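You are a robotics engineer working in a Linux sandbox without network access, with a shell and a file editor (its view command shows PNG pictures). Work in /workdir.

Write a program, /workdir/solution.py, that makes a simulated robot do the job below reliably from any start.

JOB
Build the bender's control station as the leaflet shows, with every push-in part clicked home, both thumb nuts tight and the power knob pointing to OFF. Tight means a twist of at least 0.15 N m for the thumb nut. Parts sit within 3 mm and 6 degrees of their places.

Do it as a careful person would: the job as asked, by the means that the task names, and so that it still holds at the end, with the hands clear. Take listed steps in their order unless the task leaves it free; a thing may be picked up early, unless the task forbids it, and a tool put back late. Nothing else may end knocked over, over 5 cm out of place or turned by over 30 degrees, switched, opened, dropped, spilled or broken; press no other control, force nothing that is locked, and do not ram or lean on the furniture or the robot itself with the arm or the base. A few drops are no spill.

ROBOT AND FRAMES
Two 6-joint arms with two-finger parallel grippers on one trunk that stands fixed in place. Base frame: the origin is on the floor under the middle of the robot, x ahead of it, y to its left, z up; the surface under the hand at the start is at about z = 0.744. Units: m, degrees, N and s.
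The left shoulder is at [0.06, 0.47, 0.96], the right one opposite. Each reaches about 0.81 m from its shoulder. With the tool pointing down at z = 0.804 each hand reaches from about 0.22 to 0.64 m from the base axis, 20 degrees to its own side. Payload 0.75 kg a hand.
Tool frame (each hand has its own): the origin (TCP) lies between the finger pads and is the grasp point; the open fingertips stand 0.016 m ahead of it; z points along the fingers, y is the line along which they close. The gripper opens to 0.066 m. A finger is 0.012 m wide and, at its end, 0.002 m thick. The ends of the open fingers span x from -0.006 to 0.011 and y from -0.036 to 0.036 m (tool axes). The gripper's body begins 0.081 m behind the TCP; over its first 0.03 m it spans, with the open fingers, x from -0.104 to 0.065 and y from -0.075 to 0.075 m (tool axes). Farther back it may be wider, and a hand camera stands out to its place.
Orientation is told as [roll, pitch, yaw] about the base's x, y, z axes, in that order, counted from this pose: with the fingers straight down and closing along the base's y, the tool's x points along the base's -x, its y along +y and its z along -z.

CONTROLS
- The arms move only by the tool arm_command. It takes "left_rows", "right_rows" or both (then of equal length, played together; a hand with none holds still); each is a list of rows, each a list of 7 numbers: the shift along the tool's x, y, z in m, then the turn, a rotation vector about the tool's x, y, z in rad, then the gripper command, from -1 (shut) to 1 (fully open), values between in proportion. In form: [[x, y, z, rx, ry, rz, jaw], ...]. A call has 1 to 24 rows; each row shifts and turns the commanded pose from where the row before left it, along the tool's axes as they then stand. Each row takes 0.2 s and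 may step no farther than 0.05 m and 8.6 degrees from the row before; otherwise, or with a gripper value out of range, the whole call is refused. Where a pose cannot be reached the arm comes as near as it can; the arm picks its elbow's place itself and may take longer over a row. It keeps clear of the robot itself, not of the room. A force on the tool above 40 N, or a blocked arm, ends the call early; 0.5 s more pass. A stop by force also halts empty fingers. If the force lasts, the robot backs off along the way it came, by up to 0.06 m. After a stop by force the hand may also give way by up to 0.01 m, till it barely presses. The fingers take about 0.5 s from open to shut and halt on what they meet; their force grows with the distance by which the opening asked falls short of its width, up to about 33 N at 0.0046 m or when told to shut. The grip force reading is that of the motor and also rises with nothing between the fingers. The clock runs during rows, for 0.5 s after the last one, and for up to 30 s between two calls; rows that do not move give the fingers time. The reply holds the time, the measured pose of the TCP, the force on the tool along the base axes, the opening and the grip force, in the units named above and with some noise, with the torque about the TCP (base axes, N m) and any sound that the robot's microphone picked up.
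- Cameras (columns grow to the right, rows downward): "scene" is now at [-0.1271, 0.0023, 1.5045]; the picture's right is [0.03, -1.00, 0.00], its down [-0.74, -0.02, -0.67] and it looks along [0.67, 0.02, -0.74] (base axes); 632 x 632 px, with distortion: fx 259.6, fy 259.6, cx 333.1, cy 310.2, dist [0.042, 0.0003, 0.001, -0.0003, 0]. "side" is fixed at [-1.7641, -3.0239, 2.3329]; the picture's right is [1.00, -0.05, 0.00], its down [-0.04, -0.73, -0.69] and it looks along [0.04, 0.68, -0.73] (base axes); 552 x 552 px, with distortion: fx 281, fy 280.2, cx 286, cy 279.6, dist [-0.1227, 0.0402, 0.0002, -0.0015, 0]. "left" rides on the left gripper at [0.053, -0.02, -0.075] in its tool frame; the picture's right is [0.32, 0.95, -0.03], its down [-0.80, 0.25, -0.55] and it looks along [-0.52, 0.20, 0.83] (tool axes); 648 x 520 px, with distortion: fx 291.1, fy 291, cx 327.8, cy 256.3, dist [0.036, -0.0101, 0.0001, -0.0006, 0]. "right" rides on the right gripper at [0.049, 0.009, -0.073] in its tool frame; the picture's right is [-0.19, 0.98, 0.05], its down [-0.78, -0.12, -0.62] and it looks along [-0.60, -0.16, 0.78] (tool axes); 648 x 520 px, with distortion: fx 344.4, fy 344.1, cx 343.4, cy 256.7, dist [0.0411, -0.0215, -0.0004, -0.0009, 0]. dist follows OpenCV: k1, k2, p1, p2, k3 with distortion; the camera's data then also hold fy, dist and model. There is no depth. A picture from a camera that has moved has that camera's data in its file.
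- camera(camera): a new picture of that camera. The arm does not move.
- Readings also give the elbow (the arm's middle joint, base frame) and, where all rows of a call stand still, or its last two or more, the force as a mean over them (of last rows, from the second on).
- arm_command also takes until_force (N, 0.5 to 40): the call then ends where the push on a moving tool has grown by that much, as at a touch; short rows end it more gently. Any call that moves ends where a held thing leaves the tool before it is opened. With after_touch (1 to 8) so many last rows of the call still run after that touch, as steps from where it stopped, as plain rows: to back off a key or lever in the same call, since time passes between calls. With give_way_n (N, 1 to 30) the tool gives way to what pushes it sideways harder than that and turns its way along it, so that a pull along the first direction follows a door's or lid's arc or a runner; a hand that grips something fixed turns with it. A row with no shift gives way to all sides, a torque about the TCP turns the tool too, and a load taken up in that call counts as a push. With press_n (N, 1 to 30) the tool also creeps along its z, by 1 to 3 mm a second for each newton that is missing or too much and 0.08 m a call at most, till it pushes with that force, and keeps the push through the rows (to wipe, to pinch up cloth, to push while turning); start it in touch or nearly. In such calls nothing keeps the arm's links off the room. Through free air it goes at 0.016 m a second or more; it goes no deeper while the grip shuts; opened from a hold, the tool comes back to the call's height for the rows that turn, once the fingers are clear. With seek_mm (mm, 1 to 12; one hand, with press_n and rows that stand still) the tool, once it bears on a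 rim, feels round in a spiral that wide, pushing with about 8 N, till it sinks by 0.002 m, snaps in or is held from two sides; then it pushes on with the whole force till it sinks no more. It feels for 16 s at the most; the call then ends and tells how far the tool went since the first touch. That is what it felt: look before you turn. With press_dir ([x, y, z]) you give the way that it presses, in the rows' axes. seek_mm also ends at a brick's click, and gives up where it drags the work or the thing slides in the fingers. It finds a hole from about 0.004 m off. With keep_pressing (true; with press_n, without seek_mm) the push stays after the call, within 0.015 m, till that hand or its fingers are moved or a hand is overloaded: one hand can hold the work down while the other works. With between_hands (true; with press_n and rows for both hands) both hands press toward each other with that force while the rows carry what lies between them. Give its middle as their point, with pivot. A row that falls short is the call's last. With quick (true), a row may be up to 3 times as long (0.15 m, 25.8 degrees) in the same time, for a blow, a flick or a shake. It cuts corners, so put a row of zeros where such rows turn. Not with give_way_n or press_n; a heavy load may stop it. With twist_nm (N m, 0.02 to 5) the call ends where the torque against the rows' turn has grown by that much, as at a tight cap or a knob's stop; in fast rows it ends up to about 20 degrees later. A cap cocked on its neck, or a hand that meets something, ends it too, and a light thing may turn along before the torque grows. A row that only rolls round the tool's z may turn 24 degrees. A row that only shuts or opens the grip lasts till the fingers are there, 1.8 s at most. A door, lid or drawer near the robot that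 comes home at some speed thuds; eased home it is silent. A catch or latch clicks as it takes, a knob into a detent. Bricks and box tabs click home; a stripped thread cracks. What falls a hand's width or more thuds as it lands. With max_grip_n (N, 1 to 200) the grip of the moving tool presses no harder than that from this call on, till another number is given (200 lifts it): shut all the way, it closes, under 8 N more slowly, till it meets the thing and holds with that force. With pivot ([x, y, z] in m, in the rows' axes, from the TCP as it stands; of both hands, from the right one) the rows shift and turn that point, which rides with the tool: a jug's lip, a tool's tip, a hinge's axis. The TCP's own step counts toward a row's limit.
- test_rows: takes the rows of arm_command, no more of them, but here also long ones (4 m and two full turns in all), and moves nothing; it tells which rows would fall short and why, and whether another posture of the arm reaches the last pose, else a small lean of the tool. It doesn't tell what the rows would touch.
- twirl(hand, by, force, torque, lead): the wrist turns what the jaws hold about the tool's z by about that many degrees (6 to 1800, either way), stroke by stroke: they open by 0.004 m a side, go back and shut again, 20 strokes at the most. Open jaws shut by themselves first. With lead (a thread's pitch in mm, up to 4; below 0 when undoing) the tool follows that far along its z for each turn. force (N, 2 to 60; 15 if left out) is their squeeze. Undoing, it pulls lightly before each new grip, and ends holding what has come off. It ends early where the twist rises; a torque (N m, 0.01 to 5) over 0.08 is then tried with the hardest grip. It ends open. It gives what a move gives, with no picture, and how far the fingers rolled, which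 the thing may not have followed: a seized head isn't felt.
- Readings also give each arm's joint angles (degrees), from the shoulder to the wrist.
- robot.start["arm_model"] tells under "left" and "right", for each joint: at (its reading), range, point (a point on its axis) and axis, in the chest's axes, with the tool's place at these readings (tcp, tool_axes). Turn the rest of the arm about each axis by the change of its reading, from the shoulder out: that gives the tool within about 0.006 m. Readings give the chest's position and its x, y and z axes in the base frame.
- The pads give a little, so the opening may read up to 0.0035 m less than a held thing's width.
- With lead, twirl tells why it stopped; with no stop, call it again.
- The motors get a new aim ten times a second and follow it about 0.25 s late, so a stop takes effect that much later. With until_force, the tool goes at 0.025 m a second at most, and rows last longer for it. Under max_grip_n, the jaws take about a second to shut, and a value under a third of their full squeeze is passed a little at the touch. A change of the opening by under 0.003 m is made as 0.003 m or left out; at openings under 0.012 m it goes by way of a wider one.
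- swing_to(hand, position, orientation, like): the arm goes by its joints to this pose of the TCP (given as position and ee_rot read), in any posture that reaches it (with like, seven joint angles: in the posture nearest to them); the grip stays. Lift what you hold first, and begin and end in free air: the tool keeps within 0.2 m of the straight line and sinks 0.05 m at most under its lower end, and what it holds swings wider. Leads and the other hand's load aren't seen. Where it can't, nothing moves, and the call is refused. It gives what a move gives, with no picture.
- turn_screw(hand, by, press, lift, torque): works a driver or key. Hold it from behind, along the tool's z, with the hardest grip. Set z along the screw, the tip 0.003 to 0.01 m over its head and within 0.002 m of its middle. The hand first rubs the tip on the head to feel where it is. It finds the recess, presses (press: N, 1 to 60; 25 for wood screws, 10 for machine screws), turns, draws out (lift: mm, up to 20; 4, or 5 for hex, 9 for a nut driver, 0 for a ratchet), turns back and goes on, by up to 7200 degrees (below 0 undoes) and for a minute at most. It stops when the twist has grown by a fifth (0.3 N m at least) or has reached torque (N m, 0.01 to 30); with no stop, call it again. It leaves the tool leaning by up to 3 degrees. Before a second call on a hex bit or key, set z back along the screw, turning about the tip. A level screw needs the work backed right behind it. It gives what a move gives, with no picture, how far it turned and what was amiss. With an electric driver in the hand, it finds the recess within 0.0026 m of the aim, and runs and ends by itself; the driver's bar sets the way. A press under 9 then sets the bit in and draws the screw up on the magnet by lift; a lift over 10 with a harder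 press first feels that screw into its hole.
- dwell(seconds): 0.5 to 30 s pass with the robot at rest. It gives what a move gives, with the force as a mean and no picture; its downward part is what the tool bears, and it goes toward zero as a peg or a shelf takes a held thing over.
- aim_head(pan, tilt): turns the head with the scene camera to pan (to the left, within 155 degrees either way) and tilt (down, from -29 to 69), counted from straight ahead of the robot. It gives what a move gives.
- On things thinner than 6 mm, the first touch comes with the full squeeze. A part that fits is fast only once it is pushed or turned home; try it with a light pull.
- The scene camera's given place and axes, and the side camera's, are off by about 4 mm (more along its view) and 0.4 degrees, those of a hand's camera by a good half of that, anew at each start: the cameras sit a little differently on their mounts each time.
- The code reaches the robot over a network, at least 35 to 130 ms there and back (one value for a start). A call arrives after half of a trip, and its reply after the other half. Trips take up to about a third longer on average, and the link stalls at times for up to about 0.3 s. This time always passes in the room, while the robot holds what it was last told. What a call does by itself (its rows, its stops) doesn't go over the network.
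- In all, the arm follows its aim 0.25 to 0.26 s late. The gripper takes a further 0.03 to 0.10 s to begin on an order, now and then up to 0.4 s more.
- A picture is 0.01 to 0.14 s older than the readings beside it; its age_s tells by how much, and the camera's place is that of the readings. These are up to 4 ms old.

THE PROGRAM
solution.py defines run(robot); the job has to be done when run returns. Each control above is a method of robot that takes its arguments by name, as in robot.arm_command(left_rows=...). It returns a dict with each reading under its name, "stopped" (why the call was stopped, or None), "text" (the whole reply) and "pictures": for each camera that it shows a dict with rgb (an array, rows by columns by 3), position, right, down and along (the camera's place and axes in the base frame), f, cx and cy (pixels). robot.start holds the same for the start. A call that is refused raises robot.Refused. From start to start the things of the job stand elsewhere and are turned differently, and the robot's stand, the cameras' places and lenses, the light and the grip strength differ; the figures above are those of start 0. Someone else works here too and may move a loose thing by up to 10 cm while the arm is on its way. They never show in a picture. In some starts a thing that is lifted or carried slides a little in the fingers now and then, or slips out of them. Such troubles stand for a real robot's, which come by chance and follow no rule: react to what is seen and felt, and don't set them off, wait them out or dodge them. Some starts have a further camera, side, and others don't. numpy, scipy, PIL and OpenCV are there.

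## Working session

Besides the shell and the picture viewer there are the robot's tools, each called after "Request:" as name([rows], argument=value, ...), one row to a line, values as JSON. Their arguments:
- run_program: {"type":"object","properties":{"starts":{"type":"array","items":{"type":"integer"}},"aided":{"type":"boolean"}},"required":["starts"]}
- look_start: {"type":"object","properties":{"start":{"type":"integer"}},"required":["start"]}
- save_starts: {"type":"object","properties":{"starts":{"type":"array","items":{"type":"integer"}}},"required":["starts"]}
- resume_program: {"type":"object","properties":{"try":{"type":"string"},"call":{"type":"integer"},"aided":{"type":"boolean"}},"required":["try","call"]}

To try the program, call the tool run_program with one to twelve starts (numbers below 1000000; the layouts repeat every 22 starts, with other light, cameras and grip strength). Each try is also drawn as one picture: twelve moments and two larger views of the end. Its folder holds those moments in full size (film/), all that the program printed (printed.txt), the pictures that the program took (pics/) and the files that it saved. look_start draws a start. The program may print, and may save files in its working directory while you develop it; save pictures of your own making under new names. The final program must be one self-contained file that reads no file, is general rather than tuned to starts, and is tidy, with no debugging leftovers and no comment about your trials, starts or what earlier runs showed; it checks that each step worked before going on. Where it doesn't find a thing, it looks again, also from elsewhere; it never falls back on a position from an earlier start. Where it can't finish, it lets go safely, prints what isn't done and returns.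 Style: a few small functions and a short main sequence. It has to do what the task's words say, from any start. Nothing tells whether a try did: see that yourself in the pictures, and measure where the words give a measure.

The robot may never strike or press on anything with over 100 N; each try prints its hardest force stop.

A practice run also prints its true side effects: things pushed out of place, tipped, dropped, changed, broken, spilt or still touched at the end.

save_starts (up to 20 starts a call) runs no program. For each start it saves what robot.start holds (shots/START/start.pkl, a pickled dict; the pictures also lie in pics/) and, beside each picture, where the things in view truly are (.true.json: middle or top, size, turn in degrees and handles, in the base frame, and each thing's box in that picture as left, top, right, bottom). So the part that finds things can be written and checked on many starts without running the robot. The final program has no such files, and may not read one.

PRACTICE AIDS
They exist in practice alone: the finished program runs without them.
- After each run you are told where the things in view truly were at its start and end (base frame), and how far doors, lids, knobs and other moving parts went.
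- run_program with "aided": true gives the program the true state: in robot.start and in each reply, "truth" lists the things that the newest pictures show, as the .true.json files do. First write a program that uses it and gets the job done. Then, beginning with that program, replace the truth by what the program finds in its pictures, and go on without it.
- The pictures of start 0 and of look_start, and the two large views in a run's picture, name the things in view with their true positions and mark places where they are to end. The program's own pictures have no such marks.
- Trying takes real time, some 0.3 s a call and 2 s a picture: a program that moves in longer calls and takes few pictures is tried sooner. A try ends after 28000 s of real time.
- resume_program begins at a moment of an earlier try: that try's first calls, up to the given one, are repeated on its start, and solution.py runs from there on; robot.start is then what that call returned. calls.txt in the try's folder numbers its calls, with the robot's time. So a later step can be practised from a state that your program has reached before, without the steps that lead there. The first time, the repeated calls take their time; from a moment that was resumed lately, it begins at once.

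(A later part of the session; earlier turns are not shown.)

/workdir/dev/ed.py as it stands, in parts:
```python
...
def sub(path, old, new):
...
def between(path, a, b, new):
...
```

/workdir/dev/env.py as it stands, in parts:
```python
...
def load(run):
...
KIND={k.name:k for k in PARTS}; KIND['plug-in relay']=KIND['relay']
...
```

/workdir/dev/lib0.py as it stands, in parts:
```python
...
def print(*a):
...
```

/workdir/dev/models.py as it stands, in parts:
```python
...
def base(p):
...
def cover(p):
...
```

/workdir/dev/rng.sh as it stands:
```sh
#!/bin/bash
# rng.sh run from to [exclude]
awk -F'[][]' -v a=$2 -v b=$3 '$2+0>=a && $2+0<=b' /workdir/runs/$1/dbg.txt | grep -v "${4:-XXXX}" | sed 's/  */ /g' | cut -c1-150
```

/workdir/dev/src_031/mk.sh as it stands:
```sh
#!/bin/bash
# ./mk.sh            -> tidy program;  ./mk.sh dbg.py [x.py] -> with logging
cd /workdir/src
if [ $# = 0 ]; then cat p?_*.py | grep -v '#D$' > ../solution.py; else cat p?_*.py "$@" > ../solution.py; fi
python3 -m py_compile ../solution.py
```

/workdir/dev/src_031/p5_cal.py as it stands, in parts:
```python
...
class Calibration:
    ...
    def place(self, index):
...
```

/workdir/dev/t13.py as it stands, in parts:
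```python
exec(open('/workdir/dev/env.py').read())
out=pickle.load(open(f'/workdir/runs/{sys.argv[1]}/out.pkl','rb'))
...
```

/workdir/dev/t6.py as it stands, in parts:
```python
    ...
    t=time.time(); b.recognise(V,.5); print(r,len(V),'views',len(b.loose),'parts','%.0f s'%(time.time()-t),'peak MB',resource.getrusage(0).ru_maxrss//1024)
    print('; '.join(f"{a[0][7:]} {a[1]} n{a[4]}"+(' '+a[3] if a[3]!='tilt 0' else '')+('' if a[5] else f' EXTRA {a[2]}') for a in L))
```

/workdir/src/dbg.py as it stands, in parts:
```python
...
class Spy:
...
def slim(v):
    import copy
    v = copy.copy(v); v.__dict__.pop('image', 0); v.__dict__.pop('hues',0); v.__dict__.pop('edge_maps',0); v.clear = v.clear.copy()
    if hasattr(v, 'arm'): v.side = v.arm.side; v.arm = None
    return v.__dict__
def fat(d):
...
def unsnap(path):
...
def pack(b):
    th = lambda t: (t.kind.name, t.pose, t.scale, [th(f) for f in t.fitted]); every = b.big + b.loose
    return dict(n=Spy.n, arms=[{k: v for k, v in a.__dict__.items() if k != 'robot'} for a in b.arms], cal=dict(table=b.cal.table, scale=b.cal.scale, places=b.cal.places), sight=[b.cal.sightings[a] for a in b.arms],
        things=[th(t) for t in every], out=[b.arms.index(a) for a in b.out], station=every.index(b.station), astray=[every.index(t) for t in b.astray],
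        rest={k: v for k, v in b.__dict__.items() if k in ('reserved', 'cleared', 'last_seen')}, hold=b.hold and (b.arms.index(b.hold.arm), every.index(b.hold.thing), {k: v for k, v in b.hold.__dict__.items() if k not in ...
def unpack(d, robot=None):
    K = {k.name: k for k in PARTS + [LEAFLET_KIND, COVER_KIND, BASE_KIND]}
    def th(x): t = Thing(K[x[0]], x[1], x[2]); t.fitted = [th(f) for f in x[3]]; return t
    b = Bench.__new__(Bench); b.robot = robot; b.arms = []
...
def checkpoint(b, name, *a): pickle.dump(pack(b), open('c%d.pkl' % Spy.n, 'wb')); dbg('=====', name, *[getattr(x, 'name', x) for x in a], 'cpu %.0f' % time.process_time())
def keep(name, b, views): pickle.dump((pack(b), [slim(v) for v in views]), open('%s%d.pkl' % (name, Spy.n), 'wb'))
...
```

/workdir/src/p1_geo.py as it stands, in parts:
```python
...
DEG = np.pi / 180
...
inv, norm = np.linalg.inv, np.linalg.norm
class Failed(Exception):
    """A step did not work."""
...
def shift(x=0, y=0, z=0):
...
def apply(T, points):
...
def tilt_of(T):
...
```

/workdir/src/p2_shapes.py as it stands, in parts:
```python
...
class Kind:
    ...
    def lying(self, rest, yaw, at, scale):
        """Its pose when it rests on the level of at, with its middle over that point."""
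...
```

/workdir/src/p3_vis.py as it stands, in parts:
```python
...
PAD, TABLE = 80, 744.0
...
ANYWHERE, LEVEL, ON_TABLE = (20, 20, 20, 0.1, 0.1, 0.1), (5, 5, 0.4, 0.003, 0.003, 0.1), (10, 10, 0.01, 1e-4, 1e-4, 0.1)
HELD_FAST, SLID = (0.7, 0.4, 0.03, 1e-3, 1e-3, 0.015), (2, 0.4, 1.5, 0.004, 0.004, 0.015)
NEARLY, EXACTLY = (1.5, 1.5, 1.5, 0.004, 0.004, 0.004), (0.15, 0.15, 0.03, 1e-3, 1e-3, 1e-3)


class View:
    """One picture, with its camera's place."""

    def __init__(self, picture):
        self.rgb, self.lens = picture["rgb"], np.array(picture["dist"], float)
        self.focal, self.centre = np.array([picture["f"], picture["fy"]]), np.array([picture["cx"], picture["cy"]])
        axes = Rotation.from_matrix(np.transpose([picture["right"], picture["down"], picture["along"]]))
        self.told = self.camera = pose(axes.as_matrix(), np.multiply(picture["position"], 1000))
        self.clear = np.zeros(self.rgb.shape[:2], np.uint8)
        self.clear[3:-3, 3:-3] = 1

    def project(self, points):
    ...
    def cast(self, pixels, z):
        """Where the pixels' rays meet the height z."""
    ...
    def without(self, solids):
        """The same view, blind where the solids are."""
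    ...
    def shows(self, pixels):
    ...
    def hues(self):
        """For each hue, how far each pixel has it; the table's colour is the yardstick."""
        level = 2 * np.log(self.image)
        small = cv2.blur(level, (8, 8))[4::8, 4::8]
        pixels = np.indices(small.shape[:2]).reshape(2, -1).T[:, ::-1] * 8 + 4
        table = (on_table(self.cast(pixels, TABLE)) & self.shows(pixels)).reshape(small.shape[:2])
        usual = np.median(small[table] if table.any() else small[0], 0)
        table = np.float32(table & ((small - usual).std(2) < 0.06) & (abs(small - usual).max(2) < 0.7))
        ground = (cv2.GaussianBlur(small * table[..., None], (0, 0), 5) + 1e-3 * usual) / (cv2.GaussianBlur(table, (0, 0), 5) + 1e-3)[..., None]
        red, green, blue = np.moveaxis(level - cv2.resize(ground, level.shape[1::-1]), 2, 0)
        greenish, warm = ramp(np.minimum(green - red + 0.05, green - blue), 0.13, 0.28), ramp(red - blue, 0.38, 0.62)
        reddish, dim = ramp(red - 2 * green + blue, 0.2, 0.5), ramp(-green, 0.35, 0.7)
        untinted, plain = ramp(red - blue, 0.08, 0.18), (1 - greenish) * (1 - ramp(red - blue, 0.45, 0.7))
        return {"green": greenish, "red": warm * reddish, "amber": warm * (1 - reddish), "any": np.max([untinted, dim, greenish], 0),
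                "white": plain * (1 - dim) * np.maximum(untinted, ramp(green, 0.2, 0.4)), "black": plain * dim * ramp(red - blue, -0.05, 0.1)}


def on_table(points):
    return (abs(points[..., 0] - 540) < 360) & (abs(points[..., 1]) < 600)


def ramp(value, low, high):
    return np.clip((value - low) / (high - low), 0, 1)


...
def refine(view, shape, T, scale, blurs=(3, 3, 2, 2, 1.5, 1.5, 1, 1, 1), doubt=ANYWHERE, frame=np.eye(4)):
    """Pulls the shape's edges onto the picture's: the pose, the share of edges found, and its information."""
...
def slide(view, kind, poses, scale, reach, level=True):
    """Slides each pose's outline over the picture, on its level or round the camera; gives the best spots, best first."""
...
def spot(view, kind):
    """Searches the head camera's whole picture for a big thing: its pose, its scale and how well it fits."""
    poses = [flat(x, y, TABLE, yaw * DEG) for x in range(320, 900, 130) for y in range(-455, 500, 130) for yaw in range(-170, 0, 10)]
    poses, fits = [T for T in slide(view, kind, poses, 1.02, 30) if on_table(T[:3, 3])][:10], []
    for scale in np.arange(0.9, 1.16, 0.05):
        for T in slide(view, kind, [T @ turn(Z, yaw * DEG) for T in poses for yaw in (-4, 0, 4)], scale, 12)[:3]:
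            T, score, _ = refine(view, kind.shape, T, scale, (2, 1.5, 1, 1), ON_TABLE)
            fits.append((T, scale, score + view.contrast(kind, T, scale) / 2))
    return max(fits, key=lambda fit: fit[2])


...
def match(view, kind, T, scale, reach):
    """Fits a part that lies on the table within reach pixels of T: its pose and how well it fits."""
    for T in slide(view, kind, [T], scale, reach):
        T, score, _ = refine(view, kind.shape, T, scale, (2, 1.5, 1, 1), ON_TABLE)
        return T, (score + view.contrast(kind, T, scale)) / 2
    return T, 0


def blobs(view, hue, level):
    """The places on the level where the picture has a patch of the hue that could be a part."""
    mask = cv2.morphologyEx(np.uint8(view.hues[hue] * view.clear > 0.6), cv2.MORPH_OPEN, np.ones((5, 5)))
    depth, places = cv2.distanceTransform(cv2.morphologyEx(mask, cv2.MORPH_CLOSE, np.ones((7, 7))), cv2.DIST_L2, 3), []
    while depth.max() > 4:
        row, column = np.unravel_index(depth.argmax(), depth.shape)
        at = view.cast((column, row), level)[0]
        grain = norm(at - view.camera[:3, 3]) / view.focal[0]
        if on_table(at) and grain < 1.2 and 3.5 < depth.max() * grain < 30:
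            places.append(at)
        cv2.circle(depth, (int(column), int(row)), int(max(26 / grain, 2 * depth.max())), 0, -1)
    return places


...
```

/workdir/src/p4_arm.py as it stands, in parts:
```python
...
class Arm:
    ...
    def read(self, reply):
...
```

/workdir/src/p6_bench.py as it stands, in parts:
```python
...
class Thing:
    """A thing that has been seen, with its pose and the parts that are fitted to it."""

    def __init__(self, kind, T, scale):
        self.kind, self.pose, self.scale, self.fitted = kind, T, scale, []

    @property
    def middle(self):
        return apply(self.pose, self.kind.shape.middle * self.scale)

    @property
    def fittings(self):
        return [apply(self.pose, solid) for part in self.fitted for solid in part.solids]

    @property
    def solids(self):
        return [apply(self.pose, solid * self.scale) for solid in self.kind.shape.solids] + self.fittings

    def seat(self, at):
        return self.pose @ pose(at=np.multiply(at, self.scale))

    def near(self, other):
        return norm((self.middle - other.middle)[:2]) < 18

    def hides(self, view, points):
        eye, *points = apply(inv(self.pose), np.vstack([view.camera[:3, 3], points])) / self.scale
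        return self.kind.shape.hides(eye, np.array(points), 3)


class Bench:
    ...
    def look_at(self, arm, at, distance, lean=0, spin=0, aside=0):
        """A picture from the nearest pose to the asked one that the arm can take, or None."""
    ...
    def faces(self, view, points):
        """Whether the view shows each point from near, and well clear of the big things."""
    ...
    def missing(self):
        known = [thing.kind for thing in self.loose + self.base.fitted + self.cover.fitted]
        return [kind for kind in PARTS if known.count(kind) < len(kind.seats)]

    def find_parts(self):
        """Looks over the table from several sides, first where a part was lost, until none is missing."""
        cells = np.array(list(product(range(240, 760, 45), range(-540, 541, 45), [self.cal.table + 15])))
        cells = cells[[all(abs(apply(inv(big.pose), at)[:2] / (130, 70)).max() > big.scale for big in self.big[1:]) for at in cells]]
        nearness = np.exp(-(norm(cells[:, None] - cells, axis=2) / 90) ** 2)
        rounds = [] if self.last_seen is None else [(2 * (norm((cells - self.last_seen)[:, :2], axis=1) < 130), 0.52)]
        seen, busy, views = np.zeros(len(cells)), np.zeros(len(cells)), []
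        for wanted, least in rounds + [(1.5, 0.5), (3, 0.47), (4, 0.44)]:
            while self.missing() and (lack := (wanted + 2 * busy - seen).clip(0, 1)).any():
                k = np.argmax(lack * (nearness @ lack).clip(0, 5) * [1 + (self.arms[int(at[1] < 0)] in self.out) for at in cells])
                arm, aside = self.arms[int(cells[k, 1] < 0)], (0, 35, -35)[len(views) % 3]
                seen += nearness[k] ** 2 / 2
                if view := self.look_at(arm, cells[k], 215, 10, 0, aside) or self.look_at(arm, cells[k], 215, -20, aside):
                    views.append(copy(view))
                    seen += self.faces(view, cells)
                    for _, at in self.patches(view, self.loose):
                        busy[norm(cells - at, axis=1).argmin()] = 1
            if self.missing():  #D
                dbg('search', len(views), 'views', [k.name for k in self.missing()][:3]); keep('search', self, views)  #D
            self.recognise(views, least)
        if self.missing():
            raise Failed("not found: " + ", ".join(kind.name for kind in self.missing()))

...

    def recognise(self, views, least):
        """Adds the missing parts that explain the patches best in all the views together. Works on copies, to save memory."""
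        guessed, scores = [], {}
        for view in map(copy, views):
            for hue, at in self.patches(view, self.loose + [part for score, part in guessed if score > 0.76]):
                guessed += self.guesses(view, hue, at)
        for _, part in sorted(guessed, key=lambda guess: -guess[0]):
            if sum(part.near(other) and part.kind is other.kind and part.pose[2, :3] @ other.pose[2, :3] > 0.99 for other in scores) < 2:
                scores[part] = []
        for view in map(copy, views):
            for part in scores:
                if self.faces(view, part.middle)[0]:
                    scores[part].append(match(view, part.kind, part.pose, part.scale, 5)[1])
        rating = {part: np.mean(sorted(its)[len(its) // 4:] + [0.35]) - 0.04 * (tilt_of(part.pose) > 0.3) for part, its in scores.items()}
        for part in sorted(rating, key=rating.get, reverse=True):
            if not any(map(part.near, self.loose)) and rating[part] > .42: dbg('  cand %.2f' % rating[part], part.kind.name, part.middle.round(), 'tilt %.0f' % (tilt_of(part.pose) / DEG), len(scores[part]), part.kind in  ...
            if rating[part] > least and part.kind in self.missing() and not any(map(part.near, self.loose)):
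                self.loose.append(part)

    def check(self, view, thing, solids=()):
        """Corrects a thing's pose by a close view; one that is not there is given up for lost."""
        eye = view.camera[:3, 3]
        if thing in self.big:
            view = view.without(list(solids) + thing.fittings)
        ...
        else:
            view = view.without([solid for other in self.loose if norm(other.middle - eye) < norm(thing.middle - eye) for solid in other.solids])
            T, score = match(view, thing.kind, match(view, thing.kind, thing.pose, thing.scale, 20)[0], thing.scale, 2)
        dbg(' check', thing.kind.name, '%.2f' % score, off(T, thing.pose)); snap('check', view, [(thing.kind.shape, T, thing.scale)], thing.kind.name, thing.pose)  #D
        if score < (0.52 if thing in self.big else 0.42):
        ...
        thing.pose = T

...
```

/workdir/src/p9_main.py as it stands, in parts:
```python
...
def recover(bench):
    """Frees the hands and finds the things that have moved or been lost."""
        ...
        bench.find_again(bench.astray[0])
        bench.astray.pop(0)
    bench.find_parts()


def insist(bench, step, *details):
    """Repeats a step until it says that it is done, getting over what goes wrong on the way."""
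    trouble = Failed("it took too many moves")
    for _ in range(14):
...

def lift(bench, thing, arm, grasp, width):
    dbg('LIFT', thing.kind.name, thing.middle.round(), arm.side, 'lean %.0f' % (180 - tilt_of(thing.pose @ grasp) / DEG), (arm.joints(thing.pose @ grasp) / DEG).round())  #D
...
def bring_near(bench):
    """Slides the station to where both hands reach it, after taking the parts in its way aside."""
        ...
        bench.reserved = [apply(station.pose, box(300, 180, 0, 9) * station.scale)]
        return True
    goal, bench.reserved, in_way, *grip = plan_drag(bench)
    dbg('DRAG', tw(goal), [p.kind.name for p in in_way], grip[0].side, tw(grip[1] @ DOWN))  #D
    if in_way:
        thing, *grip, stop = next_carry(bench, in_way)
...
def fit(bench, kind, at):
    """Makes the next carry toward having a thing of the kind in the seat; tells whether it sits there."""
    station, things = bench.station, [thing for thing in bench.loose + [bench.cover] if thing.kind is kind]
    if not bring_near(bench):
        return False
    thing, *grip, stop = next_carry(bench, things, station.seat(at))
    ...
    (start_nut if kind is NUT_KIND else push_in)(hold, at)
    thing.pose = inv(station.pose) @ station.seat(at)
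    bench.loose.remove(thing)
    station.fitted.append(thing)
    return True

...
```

View /workdir/v/a.png

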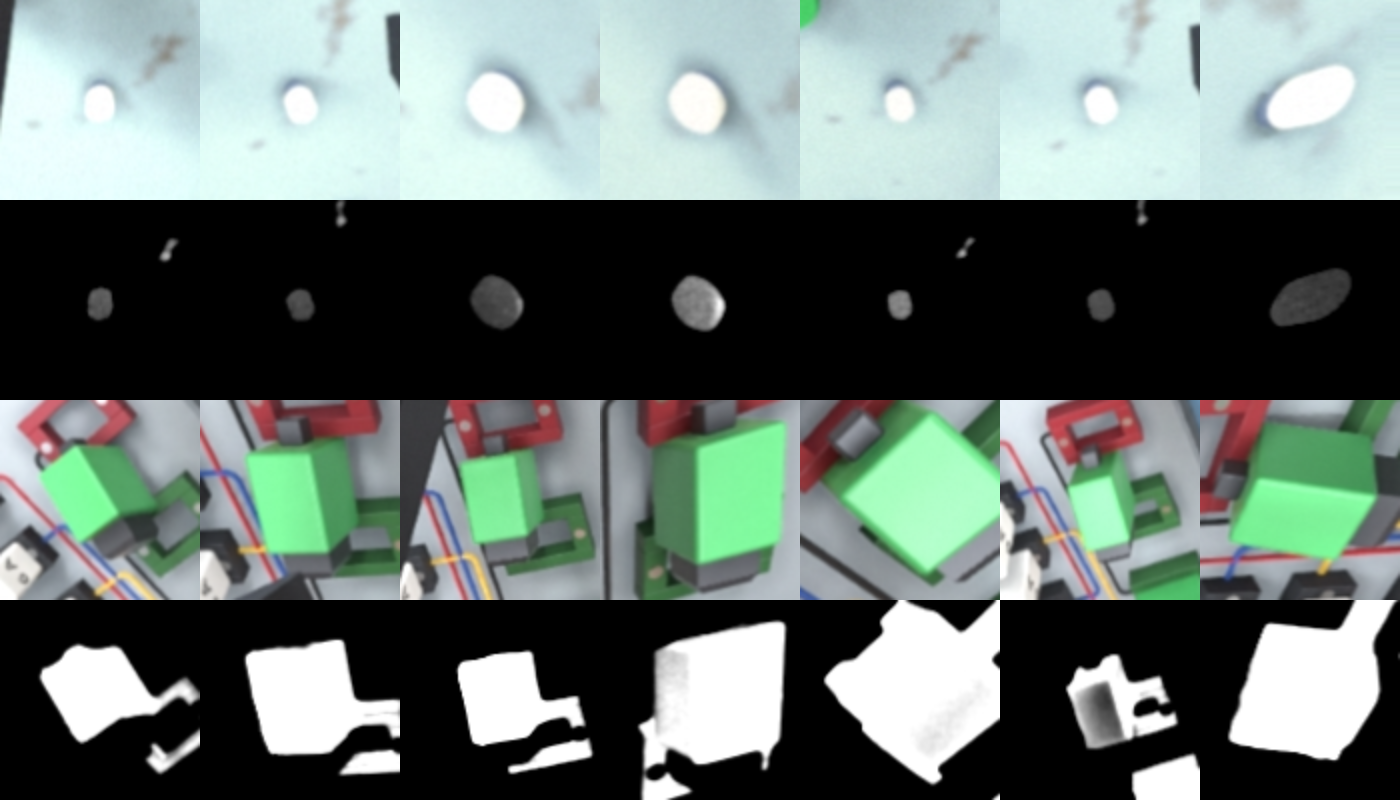

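```bash
cd /workdir/runs; ../dev/rng.sh 035_start80 410 425 "=====" | cut -c1-110; sed -n 419,425p 035_start80/calls.txt | cut -c1-60 | tr '\n' ';'; echo; ../dev/rng.sh 035_start84 588 680 "=====\|grip \[\|press" | cut -c1-110; sed -n 597,602p 035_start84/calls.txt | cut -c1-60 | tr '\n' ';'; echo;  ../dev/rng.sh 035_start84 785 860 "=====\|grip \[\|press" | cut -c1-110; grep "LIFT" 035_start75/dbg.txt | sed 's/  */ /g' | head -14
```

```text
[410] LIFT green contact block [ 337. -383. 758.] right lean 0 [ 19. 16. 134. -3. 29. -133.]
[413] check green contact block 0.76 [ 0.15 0.07 0. 0. -0. 0.38]
[418] grip [ 0.26 -0.34 -0.38 -0.14 0.06 0.13] [0.8 0.1 1.9]
[419] gripped 15.8 of 16.4 [ 0.16 -0.63 -0.09 0.07 -0.03 0.03] N 32.8
[421] held green contact block 0.61 0.62 [-0.38 -0.05 0.58] [-0.27 0.02 0.17 -0.25 0.58 0.5 ] 15.8
[424] >> stopped in row 6 (right hand): the held thing left the tool; the commanded pose is now the measured o
[424] TROUBLE the right arm met something
[425] TROUBLE the green contact block is not where it was
419 843.3 s arm_command;420 845.3 s arm_command;421 845.4 s camera;422 847.3 s arm_command;423 851.7 s arm_command;424 854.0 s arm_command;425 855.8 s arm_command;
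[592] land 5 [-1.15 -0.7 ] 3.4 -> [0.97 1.68] sunk -0.7 -6.5 0.1 [-1.7 -2.5 8.2]
[598] held red contact block 0.62 0.69 [0.07 0.1 0.42] [ 0.34 0.26 -0.95 0.07 -0.63 -0.11] 15.4
[601] >> heard: thud
[601] >> stopped in row 4 (right hand): the held thing left the tool; the commanded pose is now the measured o
[601] TROUBLE the right arm met something
[602] TROUBLE the red contact block is not where it was
[613] search 4 views ['red contact block']
[613] cand 0.67 red contact block [194. -87. 755.] tilt 0 3 True
[613] LIFT red contact block [194. -87. 755.] right lean 15 [ 63. 33. 103. 18. 53. -126.]
[617] check red contact block 0.73 [-0.1 0.4 0. -0. 0. 0.27]
[623] gripped 15.4 of 15.8 [ 0.08 -0.93 0.03 0.28 0.15 -0.17] N 32.9
[625] held red contact block 0.50 0.62 [-0.6 0.3 0.78] [-1.15 0.53 -0.31 -0.22 -2.79 0.4 ] 15.4
[629] held red contact block 0.67 0.69 [-0.16 -0.03 0.26] [-0.35 0.12 0.31 -0.52 -0.15 0.08] 15.4
[629] check base 0.69 [-0. 0.15 0.31 0.02 -0.13 0.05]
[632] land 0 [-0.36 -0.22] 3.5 -> [0.97 0.96] sunk 3.7 -6.5 1.9 [1.2 1.8 2.1]
[638] >> heard: snap
[642] LIFT cover [610. 471. 771.] left lean 0 [ 3. 45. 67. 2. 66. -51.]
[647] check cover 0.83 [ 0.48 -0.5 -0.08 -0.01 0.01 -0.11]
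[654] gripped 29.3 of 29.3 [-0.37 0.9 0.01 -0.29 -0.03 -0.17] N 33.4
[656] held cover 0.67 0.73 [-0.23 0.38 -0.04] [-0.19 0.5 -0.27 -0.24 -0.39 -0.08] 29.3
[661] held cover 0.75 0.76 [-0.09 0.03 -0.04] [-0.01 0.07 -0.21 -0.19 -0.1 -0.09] 29.3
[668] land 5 [0.75 0.14] 3.1 -> [ 0.52 -0.78] sunk 3.5 -3.5 -1.1 [-1. 0.4 -1.2]
[670] held cover 0.75 0.77 [0.31 0.07 0.04] [ 0.51 -0.03 -0.17 -0.02 0.39 -0.03] 29.3
[670] cover [ 0.17 -0.55 -0.25 0.05 0.09 -0.03] [0.3 3.1 3.5]
[675] measure cover left (230, 0, 0, 0) score 0.78 [-0.13 0.72 -0.57 0.1 0.21 0.1 ] scale 1.029 table 735.3
[677] measure cover left (220, 5, 70, 20) score 0.70 [ 0.14 -1.02 0.54 -0.25 -0.03 -0.19] scale 1.029 table 73
[679] measure cover left (220, 5, -70, -20) score 0.81 [-0.36 -0.25 -0.09 0.07 -0.12 0.13] scale 1.029 table 7
597 1119.0 s arm_command;598 1119.0 s camera;599 1121.3 s arm_command;600 1122.2 s arm_command;601 1124.1 s arm_command;602 1125.3 s arm_command;
[787] LIFT thumb nut [493. 431. 743.] left lean 15 [ 2. 43. 87. 11. 62. -152.]
[791] check thumb nut 0.80 [ 1.69 0.51 0. -0. 0. -2.85]
[797] gripped 24.7 of 24.7 [ 0.32 0.26 -0.05 -0.1 0.08 0.25] N 32.9
[798] >> stopped in row 7 (left hand): the held thing left the tool; the commanded pose is now the measured on
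[798] TROUBLE the thumb nut is not where it was
[814] search 6 views ['thumb nut']
[814] cand 0.68 thumb nut [482. 391. 744.] tilt 0 4 True
[814] LIFT thumb nut [482. 391. 744.] left lean 15 [ 7. 41. 90. 12. 60. -149.]
[818] check thumb nut 0.62 [ 9.03 2.62 -0. 0. -0. 1.13]
[818] TROUBLE the thumb nut has moved
[819] LIFT thumb nut [491. 394. 744.] left lean 15 [ 4. 40. 93. 19. 53. -125.]
[822] check thumb nut 0.64 [-1.06 1.01 -0. 0. -0. 2.54]
[828] gripped 24.5 of 24.7 [ 0.98 -0.14 0.32 -0.37 0.05 -0.15] N 33.6
[830] held thumb nut 0.25 0.59 SLID [ 0.43 -0.33 0.18] [-1.95 -0.02 5.43 -0.17 -0.72 0.1 ] 24.5
[835] held thumb nut 0.53 0.59 [ 0.11 0. -0.18] [-0.47 0.13 1.14 -0.11 0.15 0.05] 24.5
[842] put [-0.27 -0.09 -4.95 -0.04 0.21 0.12] [-5.5 7.6 6.5]
[846] check thumb nut 0.63 [-1.84 1.19 -0. 0. -0. -1.86]
[847] LIFT thumb nut [473. 1. 744.] right lean 15 [ 45. 66. 39. 12. 65. -47.]
[851] check thumb nut 0.61 [ 1.07 -6.43 -0. 0. -0. 3.07]
[851] TROUBLE the thumb nut has moved
[852] LIFT thumb nut [474. -5. 744.] right lean 15 [ 45. 63. 46. 9. 59. -35.]
[855] check thumb nut 0.64 [-0.23 -0.06 -0. 0. -0. 2.73]
[173] LIFT relay [486. -94. 768.] right lean 0 [ 42. 55. 53. -3. 71. -116.]
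[203] LIFT lamp lens [342. 120. 759.] left lean 0 [50. 36. 95. 4. 47. 51.]
[230] LIFT fuse carrier [334. -26. 762.] right lean 0 [ 59. 47. 72. -3. 61. -48.]
[290] LIFT relay [ 456. -154. 768.] right lean 7 [ 41. 39. 86. -10. 49. -135.]
[324] LIFT relay [607. -91. 768.] right lean 30 [ 41. 60. 49. -26. 48. -132.]
[356] LIFT fuse carrier [ 525. -226. 762.] right lean 0 [ 28. 48. 70. -3. 62. -30.]
[391] LIFT fuse carrier [ 329. -210. 762.] right lean 0 [ 44. 25. 115. -3. 40. 44.]
[440] LIFT fuse carrier [ 680. -189. 762.] right lean 30 [ 20. 65. 42. 17. 48. 139.]
[468] LIFT fuse carrier [ 530. -212. 763.] right lean 0 [ 29. 49. 68. -3. 62. -151.]
[498] LIFT green contact block [ 518. -147. 766.] right lean 0 [ 36. 55. 56. -3. 69. -79.]
[532] LIFT green contact block [ 556. -111. 766.] right lean 15 [37. 56. 55. -6. 54. 12.]
[566] LIFT red contact block [ 403. -195. 766.] right lean 0 [39. 34. 97. -3. 48. -7.]
[599] LIFT cover [640. 358. 782.] left lean 0 [ 13. 59. 39. 4. 80. -31.]
[645] LIFT thumb nut [510. 384. 755.] left lean 0 [10. 38. 93. 4. 48. 12.]
```

```bash
cd /workdir/dev; cat > t14.py <<'E'
exec(open('/workdir/dev/env.py').read())
ims=[]
for s in 75,76,78,79,84:
    F=[f for f in sorted(glob.glob(f'/workdir/runs/035_start{s}/e*check.pkl')) if pickle.load(open(f,'rb'))[1] in('base','cover')]
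    K=[pickle.load(open(f,'rb'))[1] for f in F]
    col=[]
    for f in F[len(K)-1-K[::-1].index('base')],F[-2]:
        v=unsnap(f)[0]; col.append(cv2.resize(v.rgb[:420,:,::-1],None,fx=.47,fy=.47,interpolation=cv2.INTER_AREA))
    ims.append(np.vstack(col))
e=cv2.imread('/workdir/runs/035_start84/end.jpg'); a=np.hstack(ims)
cv2.imwrite('/workdir/v/a.png',np.vstack([a,cv2.resize(e,(a.shape[1],int(e.shape[0]*a.shape[1]/e.shape[1])))]))
E
python3 t14.py
```

```text
(no output)
```

View /workdir/v/a.png

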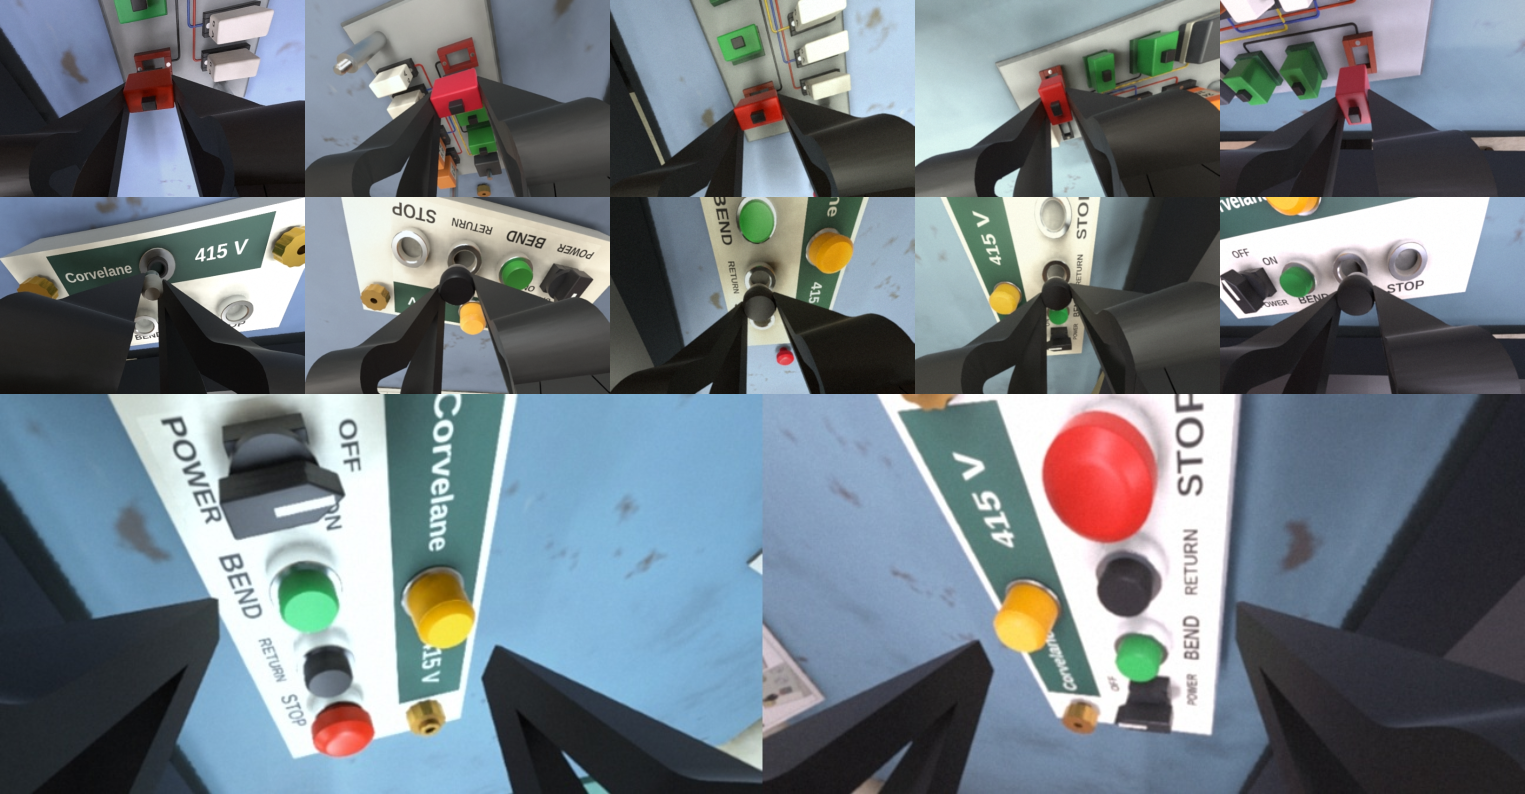

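```bash
cd /workdir/dev; cat > e1.py <<'E'
from ed import *
sub('p3_vis.py','''NEARLY, EXACTLY = (1.5, 1.5, 1.5, 0.004, 0.004, 0.004), (0.15, 0.15, 0.03, 1e-3, 1e-3, 1e-3)
''','''NEARLY, EXACTLY = (1.5, 1.5, 1.5, 0.004, 0.004, 0.004), (0.15, 0.15, 0.03, 1e-3, 1e-3, 1e-3)
PROPPED = (10, 10, 1, 0.06, 0.06, 0.1)


def on_table(points):
    return (abs(points[..., 0] - 535) < 365) & (abs(points[..., 1]) < 600)
''')
sub('p3_vis.py','''def on_table(points):
    return (abs(points[..., 0] - 540) < 360) & (abs(points[..., 1]) < 600)


''','')
sub('p3_vis.py','''    """One picture, with its camera's place."""
''','''    """One picture, with its camera's place, and the floor on which things are looked for in it."""

    level, floor = TABLE, staticmethod(on_table)
''')
between('p3_vis.py','''        """For each hue, how far''','def ramp(','''        """For each hue, how far each pixel has it; the floor's colour is the yardstick."""
        light = 2 * np.log(self.image)
        small = cv2.blur(light, (8, 8))[4::8, 4::8]
        pixels = np.indices(small.shape[:2]).reshape(2, -1).T[:, ::-1] * 8 + 4
        bare = (self.floor(self.cast(pixels, self.level)) & self.shows(pixels)).reshape(small.shape[:2])
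        usual = np.median(small[bare] if bare.any() else small[0], 0)
        bare = np.float32(bare & ((small - usual).std(2) < 0.06) & (abs(small - usual).max(2) < 0.7))
        ground = (cv2.GaussianBlur(small * bare[..., None], (0, 0), 5) + 1e-3 * usual) / (cv2.GaussianBlur(bare, (0, 0), 5) + 1e-3)[..., None]
        red, green, blue = np.moveaxis(light - cv2.resize(ground, light.shape[1::-1]), 2, 0)
        greenish, warm = ramp(np.minimum(green - red + 0.05, green - blue), 0.13, 0.28), ramp(red - blue, 0.38, 0.62)
        reddish, dim = ramp(red - 2 * green + blue, 0.2, 0.5), ramp(-green, 0.35, 0.7)
        untinted, plain = ramp(red - blue, 0.08, 0.18), (1 - greenish) * (1 - ramp(red - blue, 0.45, 0.7))
        bright = np.maximum(ramp(green, 0.2, 0.4), ramp(np.float32(self.rgb[..., 0]), 230, 242) * ramp(red, 0.06, 0.15))
        shadow = ramp(blue - red, -0.1, 0.05) * (self.floor is on_table)
        return {"green": greenish, "red": warm * reddish, "amber": warm * (1 - reddish), "any": np.max([untinted, dim, greenish], 0),
                "white": plain * (1 - dim) * np.maximum(untinted, bright), "black": plain * dim * (1 - shadow)}


''')
sub('p3_vis.py','''    """Fits a part that lies on the table within reach''','''    """Fits a part that lies on the view's floor within reach''')
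sub('p3_vis.py','''        T, score, _ = refine(view, kind.shape, T, scale, (2, 1.5, 1, 1), ON_TABLE)
        return T, (score''','''        T, score, _ = refine(view, kind.shape, T, scale, (2, 1.5, 1, 1), ON_TABLE if view.floor is on_table else PROPPED)
        return T, (score''')
sub('p3_vis.py','''def blobs(view, hue, level):
    """The places on the level where''','''def blobs(view, hue):
    """The places over the floor where''')
sub('p3_vis.py','view.cast((column, row), level)[0]','view.cast((column, row), view.level + 15)[0]')
sub('p3_vis.py','if on_table(at) and grain','if view.floor(at) and grain')
sub('p6_bench.py','''    @property
    def fittings(self):
        return [apply(self.pose, solid) for part in self.fitted for solid in part.solids]
''','''    @property
    def parts(self):
        return [Thing(kind, self.seat(at), self.scale) for kind, at in self.fitted]

    @property
    def fittings(self):
        return [solid for part in self.parts for solid in part.solids]
''')
sub('p6_bench.py','''    def near(self, other):''','''    def covers(self, points):
        return abs(apply(inv(self.pose), points)[..., :2] / (120, 60)).max(-1) < self.scale

    def near(self, other):''')
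sub('p6_bench.py','self.loose + self.base.fitted + self.cover.fitted]','self.loose + self.base.parts + self.cover.parts]')
between('p6_bench.py','    def find_parts(self):','    def recognise(self','''    def floored(self, view, on_station=False):
        """The view, set to look for parts that lie on the table or on the station."""
        view.level = self.cal.table + on_station * (66 if self.station is self.cover else 13) * self.cal.scale
        view.floor = self.station.covers if on_station else on_table
        return view

    def find_parts(self):
        """Looks over the table from several sides, first where a part was lost, until none is missing."""
        cells = np.array(list(product(range(215, 780, 45), range(-540, 541, 45), [self.cal.table + 15])))
        cells = cells[~self.base.covers(cells) & ~self.cover.covers(cells)]
        nearness = np.exp(-(norm(cells[:, None] - cells, axis=2) / 90) ** 2)
        rounds = [] if self.last_seen is None else [(2 * (norm((cells - self.last_seen)[:, :2], axis=1) < 150), 0.52)]
        seen, busy, views = np.zeros(len(cells)), np.zeros(len(cells)), []
        for wanted, least in rounds + [(1.5, 0.5), (3, 0.47), (4, 0.44)]:
            while self.missing() and (lack := (wanted + 2 * busy - seen).clip(0, 1)).any():
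                k = np.argmax(lack * (nearness @ lack).clip(0, 5) * [1 + (self.arms[int(at[1] < 0)] in self.out) for at in cells])
                arm, aside = self.arms[int(cells[k, 1] < 0)], (0, 35, -35)[len(views) % 3]
                seen += nearness[k] ** 2 / 2
                if view := self.look_at(arm, cells[k], 215, 10, 0, aside) or self.look_at(arm, cells[k], 215, -20, aside):
                    views.append(copy(self.floored(view)))
                    seen += self.faces(view, cells)
                    for _, at in self.patches(view, self.loose):
                        busy[norm(cells - at, axis=1).argmin()] = 1
            if self.missing():  #D
                dbg('search', len(views), 'views', [k.name for k in self.missing()][:3]); keep('search', self, views)  #D
            self.recognise(views, least)
            if rounds and self.missing():
                self.search_station(3 * least - 0.95)

    def search_station(self, least):
        """Looks for parts that have fallen on the station."""
        views = [self.look_at(arm, self.station.middle + (0, y, 0), 170, 5, spin, aside)
                 for arm in self.arms for y, spin, aside in ((-60, 0, 30), (0, 40, 0), (0, -40, 0), (60, 0, -30))]
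        dbg('station search'); keep('station', self, [v for v in views if v])  #D
        self.recognise([self.floored(view, True) for view in views if view], least)

    def patches(self, view, known):
        """Each patch in the view that might be a missing part: the kinds that have its hue, and its place."""
        known = known + self.station.parts + (self.big if view.floor is on_table else [])
        return [([kind for kind in self.missing() if kind.hue == hue], at)
                for hue in sorted({kind.hue for kind in self.missing()}) for at in blobs(view, hue)
                if self.faces(view, at)[0] and not any(thing.hides(view, view.cast(view.project(at), view.level))[0] for thing in known)]

    def guesses(self, view, kinds, at):
        """The kinds' parts at about that place, each in each way of lying, with how well they fit."""
        scale = self.cal.scale
        for kind in kinds:
            for rest in kind.rests:
                x, y, _ = view.cast(view.project(at), Thing(kind, kind.lying(rest, 0, (0, 0, view.level), scale), scale).middle[2])[0]
                yaws = np.arange(0, 360 / (kind.turns if abs(rest[2, 2]) > 0.99 else 1), 15) * DEG
                for T in slide(view, kind, [kind.lying(rest, yaw, (x, y, view.level), scale) for yaw in yaws], scale, 16)[:1]:
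                    T, score = match(view, kind, T, scale, 2)
                    if score > 0.45:
                        yield score, Thing(kind, T, scale)

''')
sub('p6_bench.py','''            for hue, at in self.patches(view, self.loose + [part for score, part in guessed if score > 0.76]):
                guessed += self.guesses(view, hue, at)''','''            for kinds, at in self.patches(view, self.loose + [part for score, part in guessed if score > 0.76]):
                guessed += self.guesses(view, kinds, at)''')
sub('p6_bench.py','''            view = view.without([solid for other in self.loose if norm(other.middle - eye) < norm(thing.middle - eye) for solid in other.solids])
            T, score = match(view, thing.kind, match(view, thing.kind, thing.pose, thing.scale, 20)[0], thing.scale, 2)
''','''            nearer = [other for other in self.loose + self.station.parts if norm(other.middle - eye) < norm(thing.middle - eye)]
            view = self.floored(view, self.station.covers(thing.middle)).without([solid for other in nearer for solid in other.solids])
            T, score = match(view, thing.kind, match(view, thing.kind, thing.pose, thing.scale, 20)[0], thing.scale, 2)
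            for rival, part in self.guesses(view, [thing.kind], Thing(thing.kind, T, thing.scale).middle):
                if rival > score + 0.06:
                    T, score = part.pose, rival - 0.06
''')
between('p9_main.py','    thing.pose = inv(station.pose) @ station.seat(at)','    return True\n\n\ndef run','''    bench.loose.remove(thing)
    station.fitted.append((kind, at))
''')
sub('p9_main.py','''        bench.astray.pop(0)
    bench.find_parts()
''','''        bench.astray.pop(0)
    if bench.last_seen is not None:
        bench.find_parts()
        bench.last_seen = None
''')
between('p9_main.py','    trouble = Failed("it took too','def lift(','''    troubles = []
    for _ in range(30):
        try:
            checkpoint(bench, step.__name__, *details)  #D
            recover(bench)
            if step(bench, *details):
                return
        except Failed as trouble:
            dbg('TROUBLE', trouble)  #D
            troubles.append(str(trouble))
            if troubles.count(str(trouble)) > 5:
                raise
    raise Failed("it took too many moves")


''')
sub('p9_main.py','''    if not bring_near(bench):
''','''    if not things:
        return bench.find_parts(kind)
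    if not bring_near(bench):
''')
sub('p6_bench.py','    def find_parts(self):','    def find_parts(self, needed=None):')
sub('p6_bench.py','''            if rounds and self.missing():
                self.search_station(3 * least - 0.95)
''','''            if self.missing() and self.reserved:
                self.search_station(3 * least - 0.95)
        if needed and needed not in [thing.kind for thing in self.loose]:
            raise Failed(f"no {needed.name} is to be found")
''')
sub('dbg.py','[th(f) for f in t.fitted]','[(k.name, at) for k, at in t.fitted]')
sub('dbg.py','t.fitted = [th(f) for f in x[3]]','t.fitted = [(K[f[0]], f[1] if len(f) == 2 else f[1][:3, 3] / x[2]) for f in x[3]]')
sub('dbg.py',"v.__dict__.pop('hues',0);","v.__dict__.pop('hues',0); v.__dict__.pop('floor',0);")
E
python3 e1.py; cat > t15.py <<'E'
exec(open('/workdir/dev/env.py').read())
dbg=lambda *a: print(*a)
d,V=pickle.load(open('/workdir/runs/035_start80/search622.pkl','rb')); b=unpack(d); V=[fat(v) for v in V]
V=[b.floored(v,True) for v in V if norm(v.camera[:3,3]-b.base.middle)<260 and v.shows(v.project(b.base.middle))]; print(len(V))
b.recognise(V,.9)
for drop in 'fuse carrier','relay':
    b=unpack(d); i=[k.name for k,_ in b.base.fitted].index(drop); b.loose=[t for t in b.loose]+[Thing(KIND['green contact block'],shift(900,0,0),1)]
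    b.missing=lambda:[KIND[drop],KIND['red contact block']]; print('absent',drop); b.recognise(V,.9)
d,V=pickle.load(open('/workdir/runs/035_start79/search177.pkl','rb')); b=unpack(d); L=[]; dbg=lambda *a:L.append(a); b.recognise([b.floored(fat(v)) for v in V],.5)
print('; '.join(f"{a[0][7:]} {a[1]} n{a[4]}"+(' '+a[3] if a[3]!='tilt 0' else '')+('' if a[5] else f' EXTRA {a[2]}') for a in L))
R={}
for run in sorted(glob.glob('/workdir/runs/035_*')):
    b=unpack(pickle.load(open(sorted(glob.glob(run+'/c*.pkl'))[0],'rb')))
    for f in sorted(glob.glob(run+'/e*check.pkl')):
        v,k,guess,T,sc=unsnap(f)
        if k not in KIND: continue
        v=b.floored(v); T,s=match(v,KIND[k],T,sc,2)
        r=max([(x,tilt_of(p.pose)/DEG) for x,p in b.guesses(v,[KIND[k]],Thing(KIND[k],T,sc).middle) if tilt_of(p.pose)>.1],default=(0,0))
        R.setdefault(k,[]).append((round(r[0]-s,2),round(s,2),round(r[1]),run[-2:]+'/'+f[-14:-10]))
for k in R: print(k,len(R[k]),*['%.2f(%.2f,%d,%s)'%x for x in sorted(R[k])[::-1][:9 if 'nut' in k else 2]])
E
python3 t15.py
```

```text
4
  cand 0.51 green contact block [298. -56. 773.] tilt 4 4 True
  cand 0.50 green contact block [296. -56. 772.] tilt 4 4 True
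  cand 0.48 green contact block [299. -57. 766.] tilt 94 4 True
  cand 0.47 green contact block [298. -56. 766.] tilt 91 4 True
  cand 0.46 green contact block [298. -59. 771.] tilt 175 4 True
  cand 0.45 green contact block [296. -56. 772.] tilt 175 4 True
absent fuse carrier
absent relay
0.76 lamp lens n6; 0.76 stop button cap n5; 0.75 fuse carrier n6; 0.74 red contact block n7; 0.73 green contact block n8; 0.72 thumb nut n5; 0.72 green contact block n8; 0.70 fuse carrier n4; 0.70 green button cap n4; 0.70 thumb nut n4; 0.67 relay n5; 0.67 relay n4; 0.65 fuse carrier n10; 0.60 pilot bulb n6; 0.59 black button cap n3; 0.55 power knob n7
relay 31 -0.01(0.01,0,85/0238) -0.06(0.85,90,85/0260)
lamp lens 11 0.01(0.84,180,76/0903) 0.00(0.83,180,78/0874)
fuse carrier 34 -0.15(0.81,90,76/0415) -0.19(0.85,90,76/0467)
green contact block 20 -0.08(0.73,180,85/0472) -0.10(0.72,180,84/0539)
red contact block 10 -0.11(0.80,180,79/3203) -0.12(0.78,180,78/0469)
thumb nut 37 0.18(0.62,180,84/0818) 0.15(0.63,180,84/0846) 0.13(0.63,180,84/0878) 0.13(0.61,180,84/0851) 0.12(0.64,180,84/0855) 0.11(0.62,180,84/0882) 0.09(0.64,180,84/0822) -0.12(0.62,180,76/0752) -0.14(0.81,180,76/0776)
pilot bulb 7 -0.12(0.82,180,78/0837) -0.12(0.75,180,79/3523)
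power knob 9 -0.01(0.01,0,75/0930) -0.16(0.67,180,79/3590)
stop button cap 10 -0.33(0.89,63,79/3678) -0.37(0.91,63,76/1045)
green button cap 6 -0.24(0.75,180,78/0954) -0.25(0.80,180,79/3619)
black button cap 10 -0.18(0.70,180,79/3650) -0.19(0.73,180,84/1131)
```

```bash
cd /workdir; ls; ls src dev; wc -l src/*.py; cat src/mk.sh
```

```text
__pycache__
dev
pics
runs
shots
solution.py
src
start0
v
dev:
ba.py
e1.py
ed.py
env.py
fing.py
kin.py
lib0.py
models.py
mont.py
nuts.py
pba.py
pix.pkl
plot.py
rng.sh
shown.py
shown2.py
src_031
sum.sh
t1.py
t10.py
t11.py
t12.py
t13.py
t14.py
t15.py
t2.py
t3.py
t4.py
t5.py
t6.py
t7.py
t8.py
t9.py
truth.py
vis.py

src:
dbg.py
mk.sh
old
p1_geo.py
p2_shapes.py
p3_vis.py
p4_arm.py
p5_cal.py
p6_bench.py
p7_plan.py
p8_skills.py
p9_main.py
x1.py
   69 src/dbg.py
  122 src/p1_geo.py
  175 src/p2_shapes.py
  245 src/p3_vis.py
  151 src/p4_arm.py
   51 src/p5_cal.py
  259 src/p6_bench.py
  135 src/p7_plan.py
  280 src/p8_skills.py
  118 src/p9_main.py
   16 src/x1.py
 1621 total
#!/bin/bash
# ./mk.sh            -> tidy program;  ./mk.sh dbg.py [x.py] -> with logging.  Lines ending #D: debug only; #T: tidy only
cd /workdir/src
if [ $# = 0 ]; then cat p?_*.py | grep -v '#D$' | sed 's/  #T$//' > ../solution.py; else cat p?_*.py "$@" | grep -v '#T$' > ../solution.py; fi
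python3 -m py_compile ../solution.py
```

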